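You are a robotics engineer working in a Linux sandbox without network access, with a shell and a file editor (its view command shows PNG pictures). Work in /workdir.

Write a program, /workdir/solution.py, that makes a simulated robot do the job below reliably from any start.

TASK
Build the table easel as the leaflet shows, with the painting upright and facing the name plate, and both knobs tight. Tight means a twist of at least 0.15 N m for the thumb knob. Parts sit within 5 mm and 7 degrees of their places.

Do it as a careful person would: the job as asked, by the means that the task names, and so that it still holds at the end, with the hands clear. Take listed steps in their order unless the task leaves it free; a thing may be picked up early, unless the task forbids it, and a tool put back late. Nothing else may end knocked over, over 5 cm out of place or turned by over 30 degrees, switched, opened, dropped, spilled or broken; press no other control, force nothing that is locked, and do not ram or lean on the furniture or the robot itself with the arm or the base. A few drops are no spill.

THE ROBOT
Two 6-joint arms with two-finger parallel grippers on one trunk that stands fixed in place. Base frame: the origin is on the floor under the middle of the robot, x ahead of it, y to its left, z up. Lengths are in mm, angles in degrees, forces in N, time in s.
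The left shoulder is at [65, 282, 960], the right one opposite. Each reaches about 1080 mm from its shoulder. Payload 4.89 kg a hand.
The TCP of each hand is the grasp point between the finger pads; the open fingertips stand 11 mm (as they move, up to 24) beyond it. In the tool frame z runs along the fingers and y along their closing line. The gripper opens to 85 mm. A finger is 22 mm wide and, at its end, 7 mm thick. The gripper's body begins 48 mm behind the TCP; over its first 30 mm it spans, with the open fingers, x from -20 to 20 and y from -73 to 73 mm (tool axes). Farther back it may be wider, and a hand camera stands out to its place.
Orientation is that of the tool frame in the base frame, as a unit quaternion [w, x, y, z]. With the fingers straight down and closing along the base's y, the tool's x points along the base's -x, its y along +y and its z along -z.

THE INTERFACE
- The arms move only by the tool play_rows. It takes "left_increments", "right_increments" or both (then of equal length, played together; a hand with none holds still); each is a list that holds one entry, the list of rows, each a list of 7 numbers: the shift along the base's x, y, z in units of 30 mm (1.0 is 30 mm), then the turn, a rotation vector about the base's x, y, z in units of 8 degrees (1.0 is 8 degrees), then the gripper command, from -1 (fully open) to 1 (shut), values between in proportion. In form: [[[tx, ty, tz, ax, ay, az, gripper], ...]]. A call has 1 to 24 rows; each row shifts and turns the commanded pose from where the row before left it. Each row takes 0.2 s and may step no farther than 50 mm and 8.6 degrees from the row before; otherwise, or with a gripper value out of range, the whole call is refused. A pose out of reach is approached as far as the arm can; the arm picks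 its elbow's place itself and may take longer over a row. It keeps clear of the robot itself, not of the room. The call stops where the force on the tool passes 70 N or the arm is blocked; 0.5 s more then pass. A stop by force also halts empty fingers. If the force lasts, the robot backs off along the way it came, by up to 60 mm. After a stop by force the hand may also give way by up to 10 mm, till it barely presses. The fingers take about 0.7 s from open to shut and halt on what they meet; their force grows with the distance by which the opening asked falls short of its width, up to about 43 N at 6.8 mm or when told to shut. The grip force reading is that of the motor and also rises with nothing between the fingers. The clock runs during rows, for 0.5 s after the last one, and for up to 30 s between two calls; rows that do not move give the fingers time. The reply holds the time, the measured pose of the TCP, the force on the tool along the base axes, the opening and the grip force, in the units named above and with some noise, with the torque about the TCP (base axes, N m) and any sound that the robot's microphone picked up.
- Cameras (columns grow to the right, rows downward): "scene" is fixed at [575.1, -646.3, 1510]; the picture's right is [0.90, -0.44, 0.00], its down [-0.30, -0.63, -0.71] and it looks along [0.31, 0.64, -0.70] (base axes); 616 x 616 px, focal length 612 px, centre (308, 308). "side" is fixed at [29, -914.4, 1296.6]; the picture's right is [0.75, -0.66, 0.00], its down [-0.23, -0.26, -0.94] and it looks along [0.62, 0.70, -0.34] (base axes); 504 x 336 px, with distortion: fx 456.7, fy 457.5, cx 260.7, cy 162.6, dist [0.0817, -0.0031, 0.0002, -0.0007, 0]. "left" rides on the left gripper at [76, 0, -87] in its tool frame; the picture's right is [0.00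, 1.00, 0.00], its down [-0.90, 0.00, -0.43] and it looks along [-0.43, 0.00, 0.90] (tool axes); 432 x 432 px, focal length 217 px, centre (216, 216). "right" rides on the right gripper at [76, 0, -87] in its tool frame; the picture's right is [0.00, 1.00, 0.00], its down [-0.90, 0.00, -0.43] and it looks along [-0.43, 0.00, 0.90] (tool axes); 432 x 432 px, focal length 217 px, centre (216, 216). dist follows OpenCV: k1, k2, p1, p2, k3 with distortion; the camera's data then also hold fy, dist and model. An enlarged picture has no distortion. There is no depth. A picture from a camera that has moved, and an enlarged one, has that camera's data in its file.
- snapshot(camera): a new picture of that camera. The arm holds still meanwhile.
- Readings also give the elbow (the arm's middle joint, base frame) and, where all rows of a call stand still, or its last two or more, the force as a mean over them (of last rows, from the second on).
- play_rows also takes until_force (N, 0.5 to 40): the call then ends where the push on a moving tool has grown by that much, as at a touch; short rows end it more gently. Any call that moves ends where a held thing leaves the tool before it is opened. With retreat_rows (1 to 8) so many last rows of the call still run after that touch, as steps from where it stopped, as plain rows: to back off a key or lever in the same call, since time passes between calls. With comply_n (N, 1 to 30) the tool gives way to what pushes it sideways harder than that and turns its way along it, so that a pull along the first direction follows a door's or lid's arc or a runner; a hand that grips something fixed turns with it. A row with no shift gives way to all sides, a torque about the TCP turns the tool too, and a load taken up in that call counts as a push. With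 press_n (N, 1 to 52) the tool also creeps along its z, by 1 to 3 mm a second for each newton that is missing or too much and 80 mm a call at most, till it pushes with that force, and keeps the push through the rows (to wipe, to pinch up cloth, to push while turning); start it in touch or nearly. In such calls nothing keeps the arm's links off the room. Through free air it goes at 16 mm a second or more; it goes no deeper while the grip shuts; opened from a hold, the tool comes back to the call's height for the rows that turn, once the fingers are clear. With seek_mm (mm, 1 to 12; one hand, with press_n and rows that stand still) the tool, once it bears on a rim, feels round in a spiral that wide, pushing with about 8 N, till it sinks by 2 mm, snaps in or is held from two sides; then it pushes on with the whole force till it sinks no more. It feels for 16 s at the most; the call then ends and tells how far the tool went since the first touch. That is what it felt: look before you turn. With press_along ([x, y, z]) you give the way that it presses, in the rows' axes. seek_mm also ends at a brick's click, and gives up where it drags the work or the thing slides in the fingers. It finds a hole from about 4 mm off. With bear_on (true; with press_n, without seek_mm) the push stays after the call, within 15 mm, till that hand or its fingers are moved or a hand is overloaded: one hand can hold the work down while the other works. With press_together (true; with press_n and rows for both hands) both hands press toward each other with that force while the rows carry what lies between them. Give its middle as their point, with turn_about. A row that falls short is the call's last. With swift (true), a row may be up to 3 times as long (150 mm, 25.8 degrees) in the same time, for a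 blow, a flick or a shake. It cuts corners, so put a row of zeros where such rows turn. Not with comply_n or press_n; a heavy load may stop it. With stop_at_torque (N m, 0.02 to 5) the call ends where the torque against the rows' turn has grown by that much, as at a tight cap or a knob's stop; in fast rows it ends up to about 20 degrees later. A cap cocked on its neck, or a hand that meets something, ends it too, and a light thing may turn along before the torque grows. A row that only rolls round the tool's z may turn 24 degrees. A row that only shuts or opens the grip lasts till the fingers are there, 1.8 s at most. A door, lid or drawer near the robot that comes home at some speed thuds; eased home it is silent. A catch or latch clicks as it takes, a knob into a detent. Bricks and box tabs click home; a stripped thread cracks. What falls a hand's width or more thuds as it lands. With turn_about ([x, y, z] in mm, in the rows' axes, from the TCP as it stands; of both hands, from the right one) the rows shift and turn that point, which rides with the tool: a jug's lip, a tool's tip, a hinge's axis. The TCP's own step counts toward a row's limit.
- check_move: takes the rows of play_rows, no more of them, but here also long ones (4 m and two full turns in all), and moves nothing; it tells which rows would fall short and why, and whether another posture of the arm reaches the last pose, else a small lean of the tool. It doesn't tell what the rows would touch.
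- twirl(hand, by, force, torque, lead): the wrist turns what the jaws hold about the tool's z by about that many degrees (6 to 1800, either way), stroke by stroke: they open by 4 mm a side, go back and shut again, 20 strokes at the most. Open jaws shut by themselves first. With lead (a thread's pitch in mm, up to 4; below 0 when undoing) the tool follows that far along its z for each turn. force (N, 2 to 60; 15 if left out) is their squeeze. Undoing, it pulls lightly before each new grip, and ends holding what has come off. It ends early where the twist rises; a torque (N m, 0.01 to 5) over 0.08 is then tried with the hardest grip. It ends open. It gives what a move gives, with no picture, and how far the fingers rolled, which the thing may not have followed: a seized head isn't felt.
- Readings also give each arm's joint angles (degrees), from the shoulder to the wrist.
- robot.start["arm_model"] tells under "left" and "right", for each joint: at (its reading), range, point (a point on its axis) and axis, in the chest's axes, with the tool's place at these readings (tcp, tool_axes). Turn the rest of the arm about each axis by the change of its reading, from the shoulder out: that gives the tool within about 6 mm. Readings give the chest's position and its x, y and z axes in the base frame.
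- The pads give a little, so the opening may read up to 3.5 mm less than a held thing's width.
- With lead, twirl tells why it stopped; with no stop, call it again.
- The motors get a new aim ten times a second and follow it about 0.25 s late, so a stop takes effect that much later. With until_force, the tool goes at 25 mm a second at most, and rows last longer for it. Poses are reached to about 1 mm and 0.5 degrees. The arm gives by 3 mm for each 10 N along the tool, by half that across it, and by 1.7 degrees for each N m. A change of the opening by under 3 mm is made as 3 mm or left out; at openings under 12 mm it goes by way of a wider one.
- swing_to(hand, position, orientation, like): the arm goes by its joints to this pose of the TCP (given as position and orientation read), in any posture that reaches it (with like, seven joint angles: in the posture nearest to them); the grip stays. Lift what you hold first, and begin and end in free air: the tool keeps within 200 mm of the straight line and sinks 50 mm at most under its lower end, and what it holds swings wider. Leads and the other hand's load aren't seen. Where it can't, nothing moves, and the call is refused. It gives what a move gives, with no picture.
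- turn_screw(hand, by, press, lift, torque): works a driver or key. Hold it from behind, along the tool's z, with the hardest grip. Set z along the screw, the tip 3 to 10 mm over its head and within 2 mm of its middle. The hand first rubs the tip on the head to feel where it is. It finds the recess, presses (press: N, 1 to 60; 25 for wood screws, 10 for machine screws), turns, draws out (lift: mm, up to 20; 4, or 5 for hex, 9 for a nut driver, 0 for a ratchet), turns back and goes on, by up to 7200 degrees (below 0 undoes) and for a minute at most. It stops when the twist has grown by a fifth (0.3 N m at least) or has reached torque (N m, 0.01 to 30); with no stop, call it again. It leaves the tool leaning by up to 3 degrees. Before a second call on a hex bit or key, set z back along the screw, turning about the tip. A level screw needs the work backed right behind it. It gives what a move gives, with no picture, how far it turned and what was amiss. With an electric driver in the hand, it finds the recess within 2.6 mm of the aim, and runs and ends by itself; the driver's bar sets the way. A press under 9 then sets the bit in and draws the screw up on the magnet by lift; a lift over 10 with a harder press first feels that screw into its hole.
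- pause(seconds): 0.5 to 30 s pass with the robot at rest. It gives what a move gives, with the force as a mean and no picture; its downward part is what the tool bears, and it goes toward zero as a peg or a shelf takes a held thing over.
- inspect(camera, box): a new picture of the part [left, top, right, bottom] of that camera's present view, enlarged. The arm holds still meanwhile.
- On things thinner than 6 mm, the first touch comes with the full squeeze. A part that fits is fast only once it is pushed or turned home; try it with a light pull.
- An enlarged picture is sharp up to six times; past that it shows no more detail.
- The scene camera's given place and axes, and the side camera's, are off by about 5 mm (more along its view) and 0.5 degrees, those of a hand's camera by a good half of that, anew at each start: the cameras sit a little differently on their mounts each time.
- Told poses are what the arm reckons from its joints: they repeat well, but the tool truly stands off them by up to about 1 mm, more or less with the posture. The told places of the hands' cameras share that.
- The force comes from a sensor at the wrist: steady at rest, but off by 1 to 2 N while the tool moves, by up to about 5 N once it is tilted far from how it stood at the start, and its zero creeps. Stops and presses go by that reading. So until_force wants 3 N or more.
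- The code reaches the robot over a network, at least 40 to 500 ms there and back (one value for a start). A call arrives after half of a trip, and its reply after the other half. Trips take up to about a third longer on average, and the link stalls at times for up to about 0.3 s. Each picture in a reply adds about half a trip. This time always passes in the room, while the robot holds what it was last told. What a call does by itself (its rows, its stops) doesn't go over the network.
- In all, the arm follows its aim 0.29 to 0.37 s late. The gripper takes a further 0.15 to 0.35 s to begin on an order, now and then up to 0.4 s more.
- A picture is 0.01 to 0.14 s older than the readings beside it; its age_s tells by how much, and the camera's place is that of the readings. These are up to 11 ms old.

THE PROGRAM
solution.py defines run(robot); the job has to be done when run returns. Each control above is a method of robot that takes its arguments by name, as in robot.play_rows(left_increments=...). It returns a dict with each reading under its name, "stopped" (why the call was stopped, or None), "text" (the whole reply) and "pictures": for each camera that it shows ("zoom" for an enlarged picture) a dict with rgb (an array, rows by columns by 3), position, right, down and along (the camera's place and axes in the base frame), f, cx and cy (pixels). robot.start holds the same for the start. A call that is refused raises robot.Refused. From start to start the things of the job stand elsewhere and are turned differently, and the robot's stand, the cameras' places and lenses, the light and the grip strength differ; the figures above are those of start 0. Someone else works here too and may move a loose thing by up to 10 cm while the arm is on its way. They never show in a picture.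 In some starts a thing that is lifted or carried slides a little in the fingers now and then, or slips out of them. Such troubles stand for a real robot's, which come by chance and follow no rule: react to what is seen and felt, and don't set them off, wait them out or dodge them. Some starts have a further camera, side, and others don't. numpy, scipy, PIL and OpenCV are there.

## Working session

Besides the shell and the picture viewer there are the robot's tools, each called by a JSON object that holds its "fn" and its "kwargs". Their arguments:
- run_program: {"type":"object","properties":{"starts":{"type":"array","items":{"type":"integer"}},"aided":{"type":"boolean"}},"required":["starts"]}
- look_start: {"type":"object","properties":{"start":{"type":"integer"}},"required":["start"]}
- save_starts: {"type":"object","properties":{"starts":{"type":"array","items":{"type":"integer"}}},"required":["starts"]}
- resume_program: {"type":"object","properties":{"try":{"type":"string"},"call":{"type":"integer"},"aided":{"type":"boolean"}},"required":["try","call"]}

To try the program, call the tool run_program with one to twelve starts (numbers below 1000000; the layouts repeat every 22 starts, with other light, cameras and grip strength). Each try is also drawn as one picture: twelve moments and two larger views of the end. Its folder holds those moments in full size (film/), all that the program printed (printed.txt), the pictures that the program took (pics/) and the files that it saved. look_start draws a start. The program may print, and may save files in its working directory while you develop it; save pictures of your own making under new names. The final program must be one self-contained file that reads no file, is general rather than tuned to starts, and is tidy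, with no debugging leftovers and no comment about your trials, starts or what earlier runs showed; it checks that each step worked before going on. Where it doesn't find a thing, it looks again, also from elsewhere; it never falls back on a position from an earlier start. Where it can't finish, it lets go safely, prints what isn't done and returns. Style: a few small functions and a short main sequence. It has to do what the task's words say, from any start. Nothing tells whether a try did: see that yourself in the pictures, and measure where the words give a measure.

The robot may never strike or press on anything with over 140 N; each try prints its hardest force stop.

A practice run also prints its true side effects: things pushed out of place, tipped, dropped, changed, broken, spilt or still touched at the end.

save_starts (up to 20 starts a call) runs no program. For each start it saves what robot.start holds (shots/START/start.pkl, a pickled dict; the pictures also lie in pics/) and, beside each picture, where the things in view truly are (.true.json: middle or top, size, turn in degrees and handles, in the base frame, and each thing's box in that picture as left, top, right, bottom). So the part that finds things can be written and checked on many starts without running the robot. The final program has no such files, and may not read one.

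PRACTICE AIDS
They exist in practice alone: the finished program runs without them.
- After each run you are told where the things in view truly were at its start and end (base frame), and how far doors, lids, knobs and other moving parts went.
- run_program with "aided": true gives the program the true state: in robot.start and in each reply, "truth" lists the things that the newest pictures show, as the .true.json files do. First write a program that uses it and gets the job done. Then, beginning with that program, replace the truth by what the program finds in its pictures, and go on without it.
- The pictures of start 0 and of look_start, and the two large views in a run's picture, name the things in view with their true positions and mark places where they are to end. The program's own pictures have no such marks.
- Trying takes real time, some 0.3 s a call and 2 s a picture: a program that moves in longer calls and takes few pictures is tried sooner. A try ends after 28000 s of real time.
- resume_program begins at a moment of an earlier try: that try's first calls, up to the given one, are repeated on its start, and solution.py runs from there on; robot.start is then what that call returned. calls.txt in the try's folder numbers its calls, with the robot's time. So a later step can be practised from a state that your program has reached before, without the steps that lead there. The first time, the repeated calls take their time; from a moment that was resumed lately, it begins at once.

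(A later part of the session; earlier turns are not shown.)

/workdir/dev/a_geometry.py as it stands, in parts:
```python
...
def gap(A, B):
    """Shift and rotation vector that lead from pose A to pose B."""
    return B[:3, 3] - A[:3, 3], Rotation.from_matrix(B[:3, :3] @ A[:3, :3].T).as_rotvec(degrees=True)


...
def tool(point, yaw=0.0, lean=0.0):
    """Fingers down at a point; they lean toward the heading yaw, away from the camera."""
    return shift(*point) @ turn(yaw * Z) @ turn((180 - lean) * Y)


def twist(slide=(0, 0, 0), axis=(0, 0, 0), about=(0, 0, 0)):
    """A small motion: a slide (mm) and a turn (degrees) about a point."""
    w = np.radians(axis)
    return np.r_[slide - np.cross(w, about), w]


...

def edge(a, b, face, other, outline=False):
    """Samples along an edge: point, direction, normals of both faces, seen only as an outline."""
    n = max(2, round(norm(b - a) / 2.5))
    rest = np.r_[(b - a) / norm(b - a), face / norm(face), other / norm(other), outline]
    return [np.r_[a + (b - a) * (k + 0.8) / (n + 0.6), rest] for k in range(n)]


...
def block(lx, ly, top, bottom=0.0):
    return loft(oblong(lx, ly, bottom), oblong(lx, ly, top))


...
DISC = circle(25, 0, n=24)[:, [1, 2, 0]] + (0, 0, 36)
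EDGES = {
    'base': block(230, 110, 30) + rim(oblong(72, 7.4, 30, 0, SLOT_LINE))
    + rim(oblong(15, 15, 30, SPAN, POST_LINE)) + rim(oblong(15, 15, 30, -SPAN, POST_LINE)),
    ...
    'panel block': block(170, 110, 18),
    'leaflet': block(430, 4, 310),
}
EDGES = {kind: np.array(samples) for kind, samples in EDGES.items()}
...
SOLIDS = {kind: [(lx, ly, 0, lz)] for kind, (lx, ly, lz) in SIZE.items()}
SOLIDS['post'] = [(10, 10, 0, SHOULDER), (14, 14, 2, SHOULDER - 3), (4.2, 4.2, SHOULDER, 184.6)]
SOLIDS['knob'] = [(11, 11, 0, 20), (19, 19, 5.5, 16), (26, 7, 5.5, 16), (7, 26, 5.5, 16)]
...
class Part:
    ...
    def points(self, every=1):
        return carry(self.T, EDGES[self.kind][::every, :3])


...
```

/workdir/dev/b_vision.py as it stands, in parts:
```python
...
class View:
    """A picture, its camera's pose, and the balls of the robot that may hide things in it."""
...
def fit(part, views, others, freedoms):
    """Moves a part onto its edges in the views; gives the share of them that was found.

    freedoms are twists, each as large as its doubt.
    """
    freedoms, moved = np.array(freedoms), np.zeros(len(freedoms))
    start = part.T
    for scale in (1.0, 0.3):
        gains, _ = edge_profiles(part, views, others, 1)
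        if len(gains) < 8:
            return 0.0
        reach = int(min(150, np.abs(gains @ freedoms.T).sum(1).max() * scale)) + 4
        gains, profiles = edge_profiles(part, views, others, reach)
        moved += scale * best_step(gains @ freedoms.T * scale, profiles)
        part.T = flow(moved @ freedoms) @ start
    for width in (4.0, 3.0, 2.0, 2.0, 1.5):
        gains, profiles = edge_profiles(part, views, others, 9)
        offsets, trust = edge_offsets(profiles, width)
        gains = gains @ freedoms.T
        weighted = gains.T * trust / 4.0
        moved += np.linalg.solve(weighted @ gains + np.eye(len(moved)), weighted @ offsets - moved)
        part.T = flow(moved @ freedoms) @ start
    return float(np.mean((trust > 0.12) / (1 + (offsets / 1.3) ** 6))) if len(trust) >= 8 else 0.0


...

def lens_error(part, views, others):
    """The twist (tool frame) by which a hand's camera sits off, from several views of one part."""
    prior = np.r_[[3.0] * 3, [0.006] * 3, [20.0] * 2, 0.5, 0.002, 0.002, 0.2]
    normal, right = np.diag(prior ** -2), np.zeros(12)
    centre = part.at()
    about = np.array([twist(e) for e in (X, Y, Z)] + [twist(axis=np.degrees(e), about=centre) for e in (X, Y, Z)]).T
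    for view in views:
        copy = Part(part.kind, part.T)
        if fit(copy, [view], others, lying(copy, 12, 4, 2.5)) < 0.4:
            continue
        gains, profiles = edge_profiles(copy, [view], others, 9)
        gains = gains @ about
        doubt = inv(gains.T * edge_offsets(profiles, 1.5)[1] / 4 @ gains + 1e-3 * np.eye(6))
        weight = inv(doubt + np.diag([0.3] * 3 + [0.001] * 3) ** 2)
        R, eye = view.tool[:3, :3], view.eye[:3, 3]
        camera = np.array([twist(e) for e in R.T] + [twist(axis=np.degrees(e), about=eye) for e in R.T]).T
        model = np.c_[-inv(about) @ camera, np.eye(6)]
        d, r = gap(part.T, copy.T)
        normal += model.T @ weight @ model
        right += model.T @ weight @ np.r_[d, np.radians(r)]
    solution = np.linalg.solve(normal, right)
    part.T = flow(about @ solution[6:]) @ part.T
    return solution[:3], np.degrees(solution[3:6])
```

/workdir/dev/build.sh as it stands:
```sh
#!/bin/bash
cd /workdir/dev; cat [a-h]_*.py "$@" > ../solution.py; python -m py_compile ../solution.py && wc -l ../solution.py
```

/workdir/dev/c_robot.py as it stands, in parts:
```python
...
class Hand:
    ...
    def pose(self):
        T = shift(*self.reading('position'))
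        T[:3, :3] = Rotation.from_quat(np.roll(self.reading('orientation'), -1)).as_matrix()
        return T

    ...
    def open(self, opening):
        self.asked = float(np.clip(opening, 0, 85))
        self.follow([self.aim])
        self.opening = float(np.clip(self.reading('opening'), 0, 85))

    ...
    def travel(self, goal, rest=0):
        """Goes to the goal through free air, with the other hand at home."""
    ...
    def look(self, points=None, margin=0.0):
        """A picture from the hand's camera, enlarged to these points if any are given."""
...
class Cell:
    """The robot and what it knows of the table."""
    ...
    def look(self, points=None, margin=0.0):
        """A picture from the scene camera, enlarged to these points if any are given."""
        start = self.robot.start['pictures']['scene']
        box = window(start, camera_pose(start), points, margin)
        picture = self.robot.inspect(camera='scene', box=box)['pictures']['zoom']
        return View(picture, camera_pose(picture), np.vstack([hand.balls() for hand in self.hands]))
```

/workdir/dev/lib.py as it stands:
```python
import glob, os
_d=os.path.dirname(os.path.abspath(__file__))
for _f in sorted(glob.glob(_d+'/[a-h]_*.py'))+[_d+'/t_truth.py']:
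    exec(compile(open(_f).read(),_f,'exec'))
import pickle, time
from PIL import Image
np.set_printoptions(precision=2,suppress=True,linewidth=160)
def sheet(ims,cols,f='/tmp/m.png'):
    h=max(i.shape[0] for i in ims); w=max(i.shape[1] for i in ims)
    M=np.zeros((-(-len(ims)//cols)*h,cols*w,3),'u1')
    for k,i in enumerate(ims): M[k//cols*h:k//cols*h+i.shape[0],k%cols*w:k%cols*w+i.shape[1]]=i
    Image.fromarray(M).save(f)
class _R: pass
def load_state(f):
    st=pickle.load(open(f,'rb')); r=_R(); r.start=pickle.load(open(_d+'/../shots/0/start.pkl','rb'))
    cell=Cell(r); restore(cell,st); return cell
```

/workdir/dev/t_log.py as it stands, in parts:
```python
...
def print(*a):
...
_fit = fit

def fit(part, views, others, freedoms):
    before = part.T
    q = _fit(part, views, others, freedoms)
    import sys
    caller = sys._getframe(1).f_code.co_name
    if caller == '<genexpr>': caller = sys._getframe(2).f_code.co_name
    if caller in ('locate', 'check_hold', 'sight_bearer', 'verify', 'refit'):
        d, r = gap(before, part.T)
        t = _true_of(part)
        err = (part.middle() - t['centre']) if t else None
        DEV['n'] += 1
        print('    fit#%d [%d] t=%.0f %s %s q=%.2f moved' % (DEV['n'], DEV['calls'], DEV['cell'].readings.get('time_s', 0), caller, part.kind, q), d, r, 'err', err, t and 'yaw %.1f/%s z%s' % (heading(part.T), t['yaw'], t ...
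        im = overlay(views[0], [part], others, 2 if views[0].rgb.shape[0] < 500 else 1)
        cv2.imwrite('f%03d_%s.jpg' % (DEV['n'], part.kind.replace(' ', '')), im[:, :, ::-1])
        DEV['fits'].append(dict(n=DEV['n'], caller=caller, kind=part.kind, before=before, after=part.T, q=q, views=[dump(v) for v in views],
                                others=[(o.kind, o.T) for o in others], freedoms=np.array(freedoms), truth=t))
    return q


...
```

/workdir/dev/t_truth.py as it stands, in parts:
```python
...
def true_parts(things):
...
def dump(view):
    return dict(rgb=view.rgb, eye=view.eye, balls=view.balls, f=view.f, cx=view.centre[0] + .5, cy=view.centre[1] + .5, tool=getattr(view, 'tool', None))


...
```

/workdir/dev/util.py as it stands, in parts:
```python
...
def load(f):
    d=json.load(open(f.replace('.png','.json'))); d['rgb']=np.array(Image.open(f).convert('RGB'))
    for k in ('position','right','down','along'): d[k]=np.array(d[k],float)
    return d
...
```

```bash
cd /workdir && grep -A14 "^knob" runs/014_start1/log.txt | cut -c1-220; cat dev/t_collect.py; python - <<'EOF'
import pickle
D=pickle.load(open('/workdir/runs/007_start3/data.pkl','rb'))
print(D.keys()); print({k:(len(v) if hasattr(v,'__len__') else v) for k,v in D.items()})
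EOF
```

```text
knob 1 left lean 0 yaw 120
      [221] off aim [0.   0.5  0.46] [-0.34  0.07 -0.32] rest 2 {} F [-0.2, -0.5, 0.0]
    fit#44 [222] t=402 locate knob q=0.93 moved [ 0.27 -1.16  0.12] [-0.02  0.01 -0.21] err [ 0.27 -1.16  0.12] yaw -83.2/-98.0 z[740.0, 760.0]
    fit#45 [222] t=402 locate knob q=0.86 moved [ 0.32 -1.15  0.09] [-0.01  0.01 -7.8 ] err [ 0.32 -1.14  0.09] yaw -80.8/-98.0 z[740.0, 760.0]
    fit#46 [222] t=402 locate knob q=0.90 moved [ 0.26 -1.18  0.09] [-0.02  0.01  7.5 ] err [ 0.26 -1.18  0.09] yaw -85.5/-98.0 z[740.0, 760.0]
    fit#47 [228] t=412 sight_bearer post q=0.82 moved [0.78 0.06 0.06] [ 0.08 -0.01 -0.08] err [ 0.87 -1.38  0.06] yaw -135.6/-136.0 z[746.0, 932.0]
    fit#48 [229] t=412 check_hold knob q=0.92 moved [-0.01 -0.15  1.28] [-0.5  -0.07  0.77] err [ 0.27 -1.1   1.24] yaw -105.1/-120.0 z[954.0, 975.0]
      [232] off aim [-0.45  0.    0.05] [-0.26  0.2  -0.55] rest 2 {} F [-0.3, -0.5, 0.3]
      [233] stop: stopped in row 4 (left hand): the force on the tool changed by as much F [-0.1, -0.5, 1.7] M [0.08, -0.03, -0.01] op 25.9
      [233] off aim [0.15 0.2  0.  ] [-0.09  0.   -0.55] rest 0 {'until_force': 8} F [-0.1, -0.5, 1.7]
   peck (5, 0) above seat 9.4
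      [235] off aim [-0.59 -0.01 -0.45] [-0.09  0.   -0.55] rest 2 {} F [-0.1, -0.3, 0.1]
      [236] stop: stopped in row 4 (left hand): the force on the tool changed by as much F [0.2, -0.2, 1.5] M [0.08, -0.01, -0.01] op 25.9
      [236] off aim [-0.09  0.28  0.  ] [-0.13 -0.1  -0.55] rest 0 {'until_force': 8} F [0.2, -0.2, 1.5]
   peck [0. 0.] above seat 7.4
--
knob 2 right lean 0 yaw 120
      [245] off aim [ 0.5   0.8  -0.84] [-0.23 -0.35 -0.2 ] rest 2 {} F [0.1, 0.9, 1.1]
    fit#52 [246] t=596 locate knob q=0.97 moved [0.05 0.62 0.13] [-0.01  0.   -0.06] err [0.05 0.62 0.13] yaw -59.1/-74.0 z[740.0, 760.0]
    fit#53 [246] t=596 locate knob q=0.74 moved [0.07 0.62 0.09] [-0.01  0.01 -5.45] err [0.07 0.63 0.09] yaw -54.4/-74.0 z[740.0, 760.0]
    fit#54 [246] t=596 locate knob q=0.64 moved [0.12 0.58 0.05] [-0.01  0.    4.96] err [0.12 0.58 0.05] yaw -64.0/-74.0 z[740.0, 760.0]
      [247] off aim [-0.05  0.28 -0.37] [-0.22 -0.35 -0.14] rest 1 {} F [0.2, 1.1, 0.7]
      [248] off aim [-0.25  0.18  0.13] [-0.22 -0.35 -0.14] rest 1 {'until_force': 8} F [0.6, 0.5, 1.1]
    fit#55 [252] t=608 sight_bearer post q=0.77 moved [4.37 5.11 0.08] [-0.02  0.01  0.03] err [2.26 1.96 0.08] yaw -135.0/-136.0 z[746.0, 932.0]
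    fit#56 [253] t=608 check_hold knob q=0.94 moved [0.08 0.35 1.01] [ 0.51  0.26 -0.12] err [-0.48 -0.41  1.05] yaw -105.5/-120.0 z[954.0, 974.0]
      [257] stop: stopped in row 4 (right hand): the force on the tool changed by as muc F [0.2, 0.5, 2.5] M [-0.06, 0.04, -0.01] op 25.9
      [257] off aim [ 0.03  0.55 -0.  ] [-0.05 -0.5   0.  ] rest 0 {'until_force': 8} F [0.2, 0.5, 2.5]
   peck (5, 0) above seat 9.6
      [260] stop: stopped in row 4 (right hand): the force on the tool changed by as muc F [0.3, 1.2, 2.3] M [-0.2, 0.09, 0.01] op 25.9
      [260] off aim [-0.07 -0.38  0.  ] [-0.32 -0.26  0.  ] rest 0 {'until_force': 8} F [0.3, 1.2, 2.3]
   peck [0. 0.] above seat 7.6


def aimed(hand, target, yaw, lean, distance, row=-0.25):
    T = tool((0, 0, 0), yaw, lean)
    eye = T @ hand.lens
    ray = eye[:3, 2] + row * eye[:3, 1]
    return shift(*target - eye[:3, 3] - distance * ray / norm(ray)) @ T


def run(robot):
    import pickle
    cell = Cell(robot)
    cell.parts = true_parts(robot.start['truth'])
    out = {'truth': robot.start['truth'], 'survey': [], 'calib': {}, 'close': []}
    for h in cell.hands:
        h.travel(h.home)
    out['survey'].append(dump(cell.look()))
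    for h in cell.hands:
        for y in (130, 400):
            h.travel(tool((740, h.side * y, 1080), 0, -8), rest=2)
            out['survey'].append(dump(h.look()))
        base = cell.parts['base']
        views = []
        for yaw, lean, dist in ((0, 0, 260), (70, 10, 260), (-70, 10, 260), (0, 25, 260), (110, 0, 260), (-110, 0, 260), (0, -15, 260), (40, 0, 260), (-40, 0, 260)):
            T = aimed(h, base.middle(), yaw, lean, dist)
            if h.room(T, cell.solids()) > 15:
                h.travel(T, rest=3)
                views.append(dump(h.look(base.points(), 15)))
        out['calib'][h.name] = views
        for name, part in cell.parts.items():
            if part.at()[1] * h.side > 0 and name in ('knob 1', 'knob 2', 'rail', 'crest', 'collar 1', 'ledge', 'bar', 'post 1', 'plate', 'painting'):
                for yaw, lean in ((0, -10), (0, 5), (0, 20), (0, 35)):
                    T = aimed(h, part.middle(), yaw, lean, 170 + SIZE[part.kind].max() / 4)
                    if h.room(T, cell.solids()) > 15:
                        h.travel(T, rest=3)
                        out['close'].append((name, h.name, dump(h.look(part.points(), 12))))
                        break
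    out['mount'] = {h.name: h.mount for h in cell.hands}
    pickle.dump(out, open('data.pkl', 'wb'))
dict_keys(['truth', 'survey', 'calib', 'close', 'mount'])
{'truth': 15, 'survey': 5, 'calib': 2, 'close': 9, 'mount': 2}
```

```bash
cd /workdir && grep "twirl\|rose" runs/014_start1/log.txt | cut -c1-260; cd dev; cat > o_s.py <<'EOF'
from lib import *
ims=[]
for s in (3,12):
    D=pickle.load(open(f'../runs/007_start{s}/data.pkl','rb'))
    for d in D['survey'][1:]:
        ims.append(d['rgb']); print(d['rgb'].shape,d['f'])
sheet(ims,4)
EOF
python o_s.py
```

```text
   twirl 1010.0 7 None 484.9 [654.2 197.5 955.4]
   twirl 900.0 6 None 550.0 [655.3 195.6 954.6]
      [239] stop: the twist at the wrist rose to the torque asked for F [-0.3, -0.3, 0.0] M [0.06, -0.03, -0.02] op 39.6
   twirl 255.0 4 the twist at the wrist rose to the torque asked for 585.3 [656.1 196.6 955.4]
   twirl 980.0 6 None 680.7 [775.6  74.1 956.5]
   twirl 900.0 6 None 743.0 [776.4  73.4 955. ]
      [263] stop: the twist at the wrist rose to the torque asked for F [0.0, 0.1, 1.1] M [-0.01, -0.01, 0.02] op 39.2
   twirl 306.0 4 the twist at the wrist rose to the torque asked for 779.7 [774.9  73.3 955.1]
(432, 432, 3) 216.8
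(432, 432, 3) 216.8
(432, 432, 3) 216.8
(432, 432, 3) 216.8
(432, 432, 3) 216.8
(432, 432, 3) 216.8
(432, 432, 3) 216.8
(432, 432, 3) 216.8
```

View /tmp/m.png

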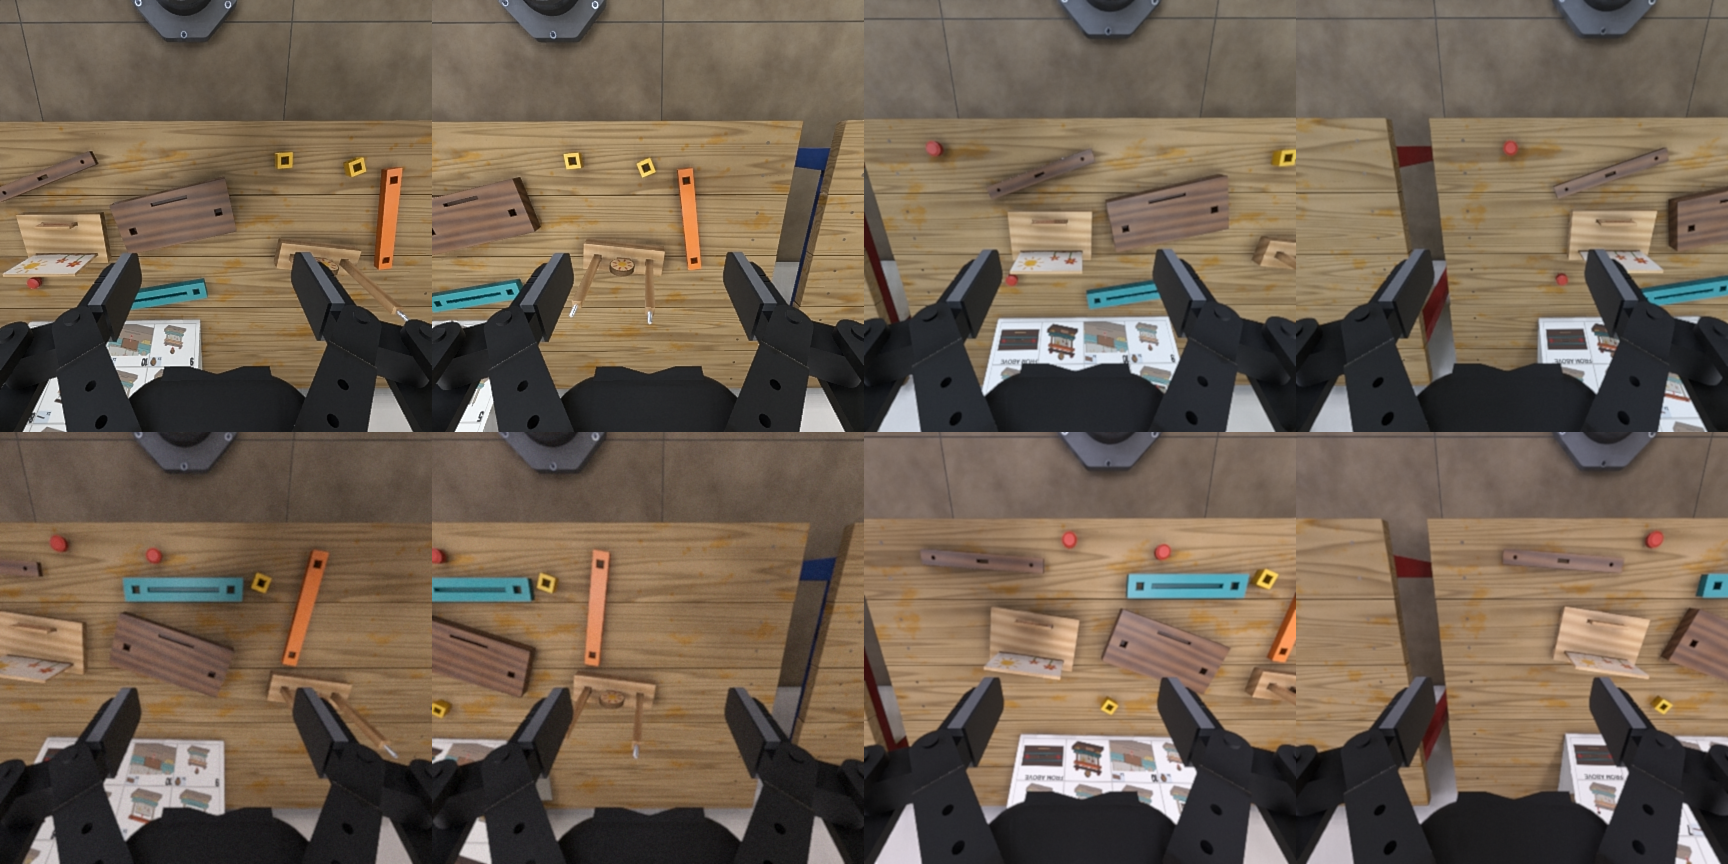

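```bash
cd /workdir/dev && cp -r /workdir/dev /workdir/dev_bak1 && python - <<'EOF'
import re
s=open('a_geometry.py').read()
s=s.replace("""    'leaflet': block(430, 4, 310),
}""","""    'leaflet': block(200, 470, 310),
    'fingers': [s for a, b in np.r_[JAW, JAW * (1, -1, 1)] for s in edge(a, b, X, X, pitch=1.2)],
}""")
s=s.replace("""def edge(a, b, face, other, outline=False):""","""def edge(a, b, face, other, outline=False, pitch=2.5):""").replace("round(norm(b - a) / 2.5))","round(norm(b - a) / pitch))")
s=s.replace("""EDGES = {
    'base'""","""# Edges of one half of the open gripper that its own camera sees (tool frame).
JAW = np.array([
    [(11, -49.72, -25.5), (11, -49.47, 4.88)], [(11, -44.35, -25.72), (11, -44.37, 4.74)],
    [(11, -48.59, -26.97), (11, -44.59, -26.75)], [(8.56, -50.05, 10.81), (8.56, -44.48, 10.44)],
    [(-11, -42.97, -25.28), (-11, -42.98, 2.79)], [(4.98, -42.98, 10.74), (-5.01, -42.98, 10.74)],
    [(18.16, -31, -48.18), (18.16, -20.95, -59.94)], [(18.39, -39.55, -56.09), (18.39, -32.43, -64.44)],
    [(11.37, -14.59, -49.74), (11.37, -8.04, -49.75)], [(11.43, -6.96, -49.99), (11.43, -1.05, -51.58)],
    [(7.51, -66.49, -34.04), (7.51, -60.69, -31.85)], [(-10.05, -59.61, -54.09), (-10.05, -61.07, -42.72)]])
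EDGES = {
    'base'""")
s=s.replace("SOLIDS['post'] =","SOLIDS['fingers'] = []\nSOLIDS['post'] =")
open('a_geometry.py','w').write(s)
s=open('b_vision.py').read()
s=s[:s.index("def lens_error")]+'''def true_lens(picture, mount):
    """Where a hand's camera truly sits in the tool frame, from how it sees the open fingers."""
    view, fingers = View(picture, mount, np.zeros((0, 4))), Part('fingers', np.eye(4))
    fit(fingers, [view], [], [twist(mm) for mm in (7 * X, 5 * Y, 9 * Z)])
    freedoms = [twist(2 * e) for e in (X, Y, Z)] + [twist(axis=0.25 * e, about=mount[:3, 3]) for e in (X, Y, Z)]
    quality = fit(fingers, [view], [], freedoms, noise=0.5)
    return inv(fingers.T) @ mount if quality > 0.7 else None
'''
s=s.replace("def fit(part, views, others, freedoms):","def fit(part, views, others, freedoms, noise=2.0):").replace("weighted = gains.T * trust / 4.0","weighted = gains.T * trust / noise ** 2")
s=s.replace("freedoms are twists, each as large as its doubt.","freedoms are twists, each as large as its doubt; noise is the doubt of an edge point in pixels.")
open('b_vision.py','w').write(s)
s=open('t_log.py').read()
s=s.replace("def fit(part, views, others, freedoms):","def fit(part, views, others, freedoms, **kw):").replace("_fit(part, views, others, freedoms)","_fit(part, views, others, freedoms, **kw)")
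open('t_log.py','w').write(s)
EOF
cat > o_s.py <<'EOF'
from lib import *
G,cams,mounts=pickle.load(open('/tmp/fing.pkl','rb'))
f0=fit; Q=[]
def fit2(*a,**k):
    q=f0(*a,**k); Q.append(q); return q
true_lens.__globals__['fit']=fit2
i=0; out=[]
for s in range(20):
  st=pickle.load(open(f'../shots/{s}/start.pkl','rb'))
  for h in ('left','right'):
    L=true_lens(st['pictures'][h],mounts[i])
    out.append(np.r_[np.concatenate(gap(cams[i],L)) if L is not None else [9]*6,Q[-2:]]); i+=1
out=np.array(out); print(out.mean(0),out.std(0),abs(out).max(0),out.min(0))
xs=[]
for s in range(20):
  st=pickle.load(open(f'../shots/{s}/start.pkl','rb'))
  import json,glob
  th={}
  for f in glob.glob(f'../shots/{s}/pics/*.true.json'):
    d=json.load(open(f)); d=d if isinstance(d,list) else d.get('things',d)
    for t in d: th[(t['name'],tuple(t['centre']))]=t
  P=true_parts(list(th.values())); pts=np.vstack([p.points() for p in P.values()]); print(s,len(P),pts.min(0),pts.max(0))
EOF
python o_s.py
```

```text
[ 0.    0.    0.2   0.   -0.   -0.    0.98  0.99] [0.03 0.02 0.05 0.01 0.04 0.01 0.02 0.01] [0.08 0.08 0.3  0.03 0.09 0.03 1.   1.  ] [-0.08 -0.08  0.1  -0.02 -0.09 -0.03  0.9   0.95]
0 15 [ 619.5  -375.05  740.  ] [1045.23  516.88  932.  ]
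1 15 [ 615.17 -265.1   740.  ] [979.   597.76 932.  ]
2 15 [ 600.4  -325.04  740.  ] [1016.67  601.71  932.  ]
3 15 [ 669.75 -412.25  740.  ] [1045.78  517.17  932.  ]
4 15 [ 634.47 -322.74  740.  ] [1001.47  499.29  932.  ]
5 15 [ 609.31 -401.45  740.  ] [1010.98  450.87  932.  ]
6 15 [ 646.69 -547.29  740.  ] [987.48 385.51 932.  ]
7 15 [ 609.83 -428.33  740.  ] [1022.32  514.23  932.  ]
8 15 [ 605.83 -451.57  740.  ] [1011.07  441.58  932.  ]
9 15 [ 611.46 -398.71  740.  ] [1007.43  430.    932.  ]
10 15 [ 610.  -460.4  740. ] [958.92 500.43 932.  ]
11 15 [ 623.82 -369.19  740.  ] [1033.23  504.75  932.  ]
12 15 [ 603.67 -416.64  740.  ] [972.29 417.35 932.  ]
13 15 [ 632.9  -393.28  740.  ] [1006.23  462.8   932.  ]
14 15 [ 635.2  -492.11  740.  ] [1010.25  477.88  932.  ]
15 15 [ 604.44 -499.21  740.  ] [1015.8   343.72  932.  ]
16 15 [ 581.98 -562.15  740.  ] [976.62 318.45 932.  ]
17 15 [ 635.99 -415.68  740.  ] [1050.12  412.11  932.  ]
18 15 [ 597.82 -421.74  740.  ] [1089.04  365.39  932.  ]
19 15 [ 602.82 -568.4   740.  ] [979.3  311.67 932.  ]
```

```bash
cd /workdir/dev && cat > t_collect.py <<'EOF'


def run(robot):
    import pickle
    cell = Cell(robot)
    out = {'truth': robot.start['truth'], 'survey': [], 'mounts': [], 'start': robot.start}
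    for h in cell.hands:
        h.lens = true_lens(h.picture, h.mount)
        h.travel(h.home)
    out['scene'] = dump(cell.look())
    for h in cell.hands:
        for y in (500, 280, 60):
            h.travel(tool((740, h.side * y, 1080), 0, 5), rest=2)
            v = h.look()
            out['survey'].append(dump(v))
            out['mounts'].append((h.name, np.round(np.concatenate(gap(v.tool, h.pose())), 2), np.round(np.concatenate(gap(h.aim, h.pose())), 2)))
    out['truth2'] = robot.snapshot(camera='scene').get('truth')
    pickle.dump(out, open('data.pkl', 'wb'))
EOF
./build.sh t_truth.py t_collect.py
```

```text
1110 ../solution.py
```

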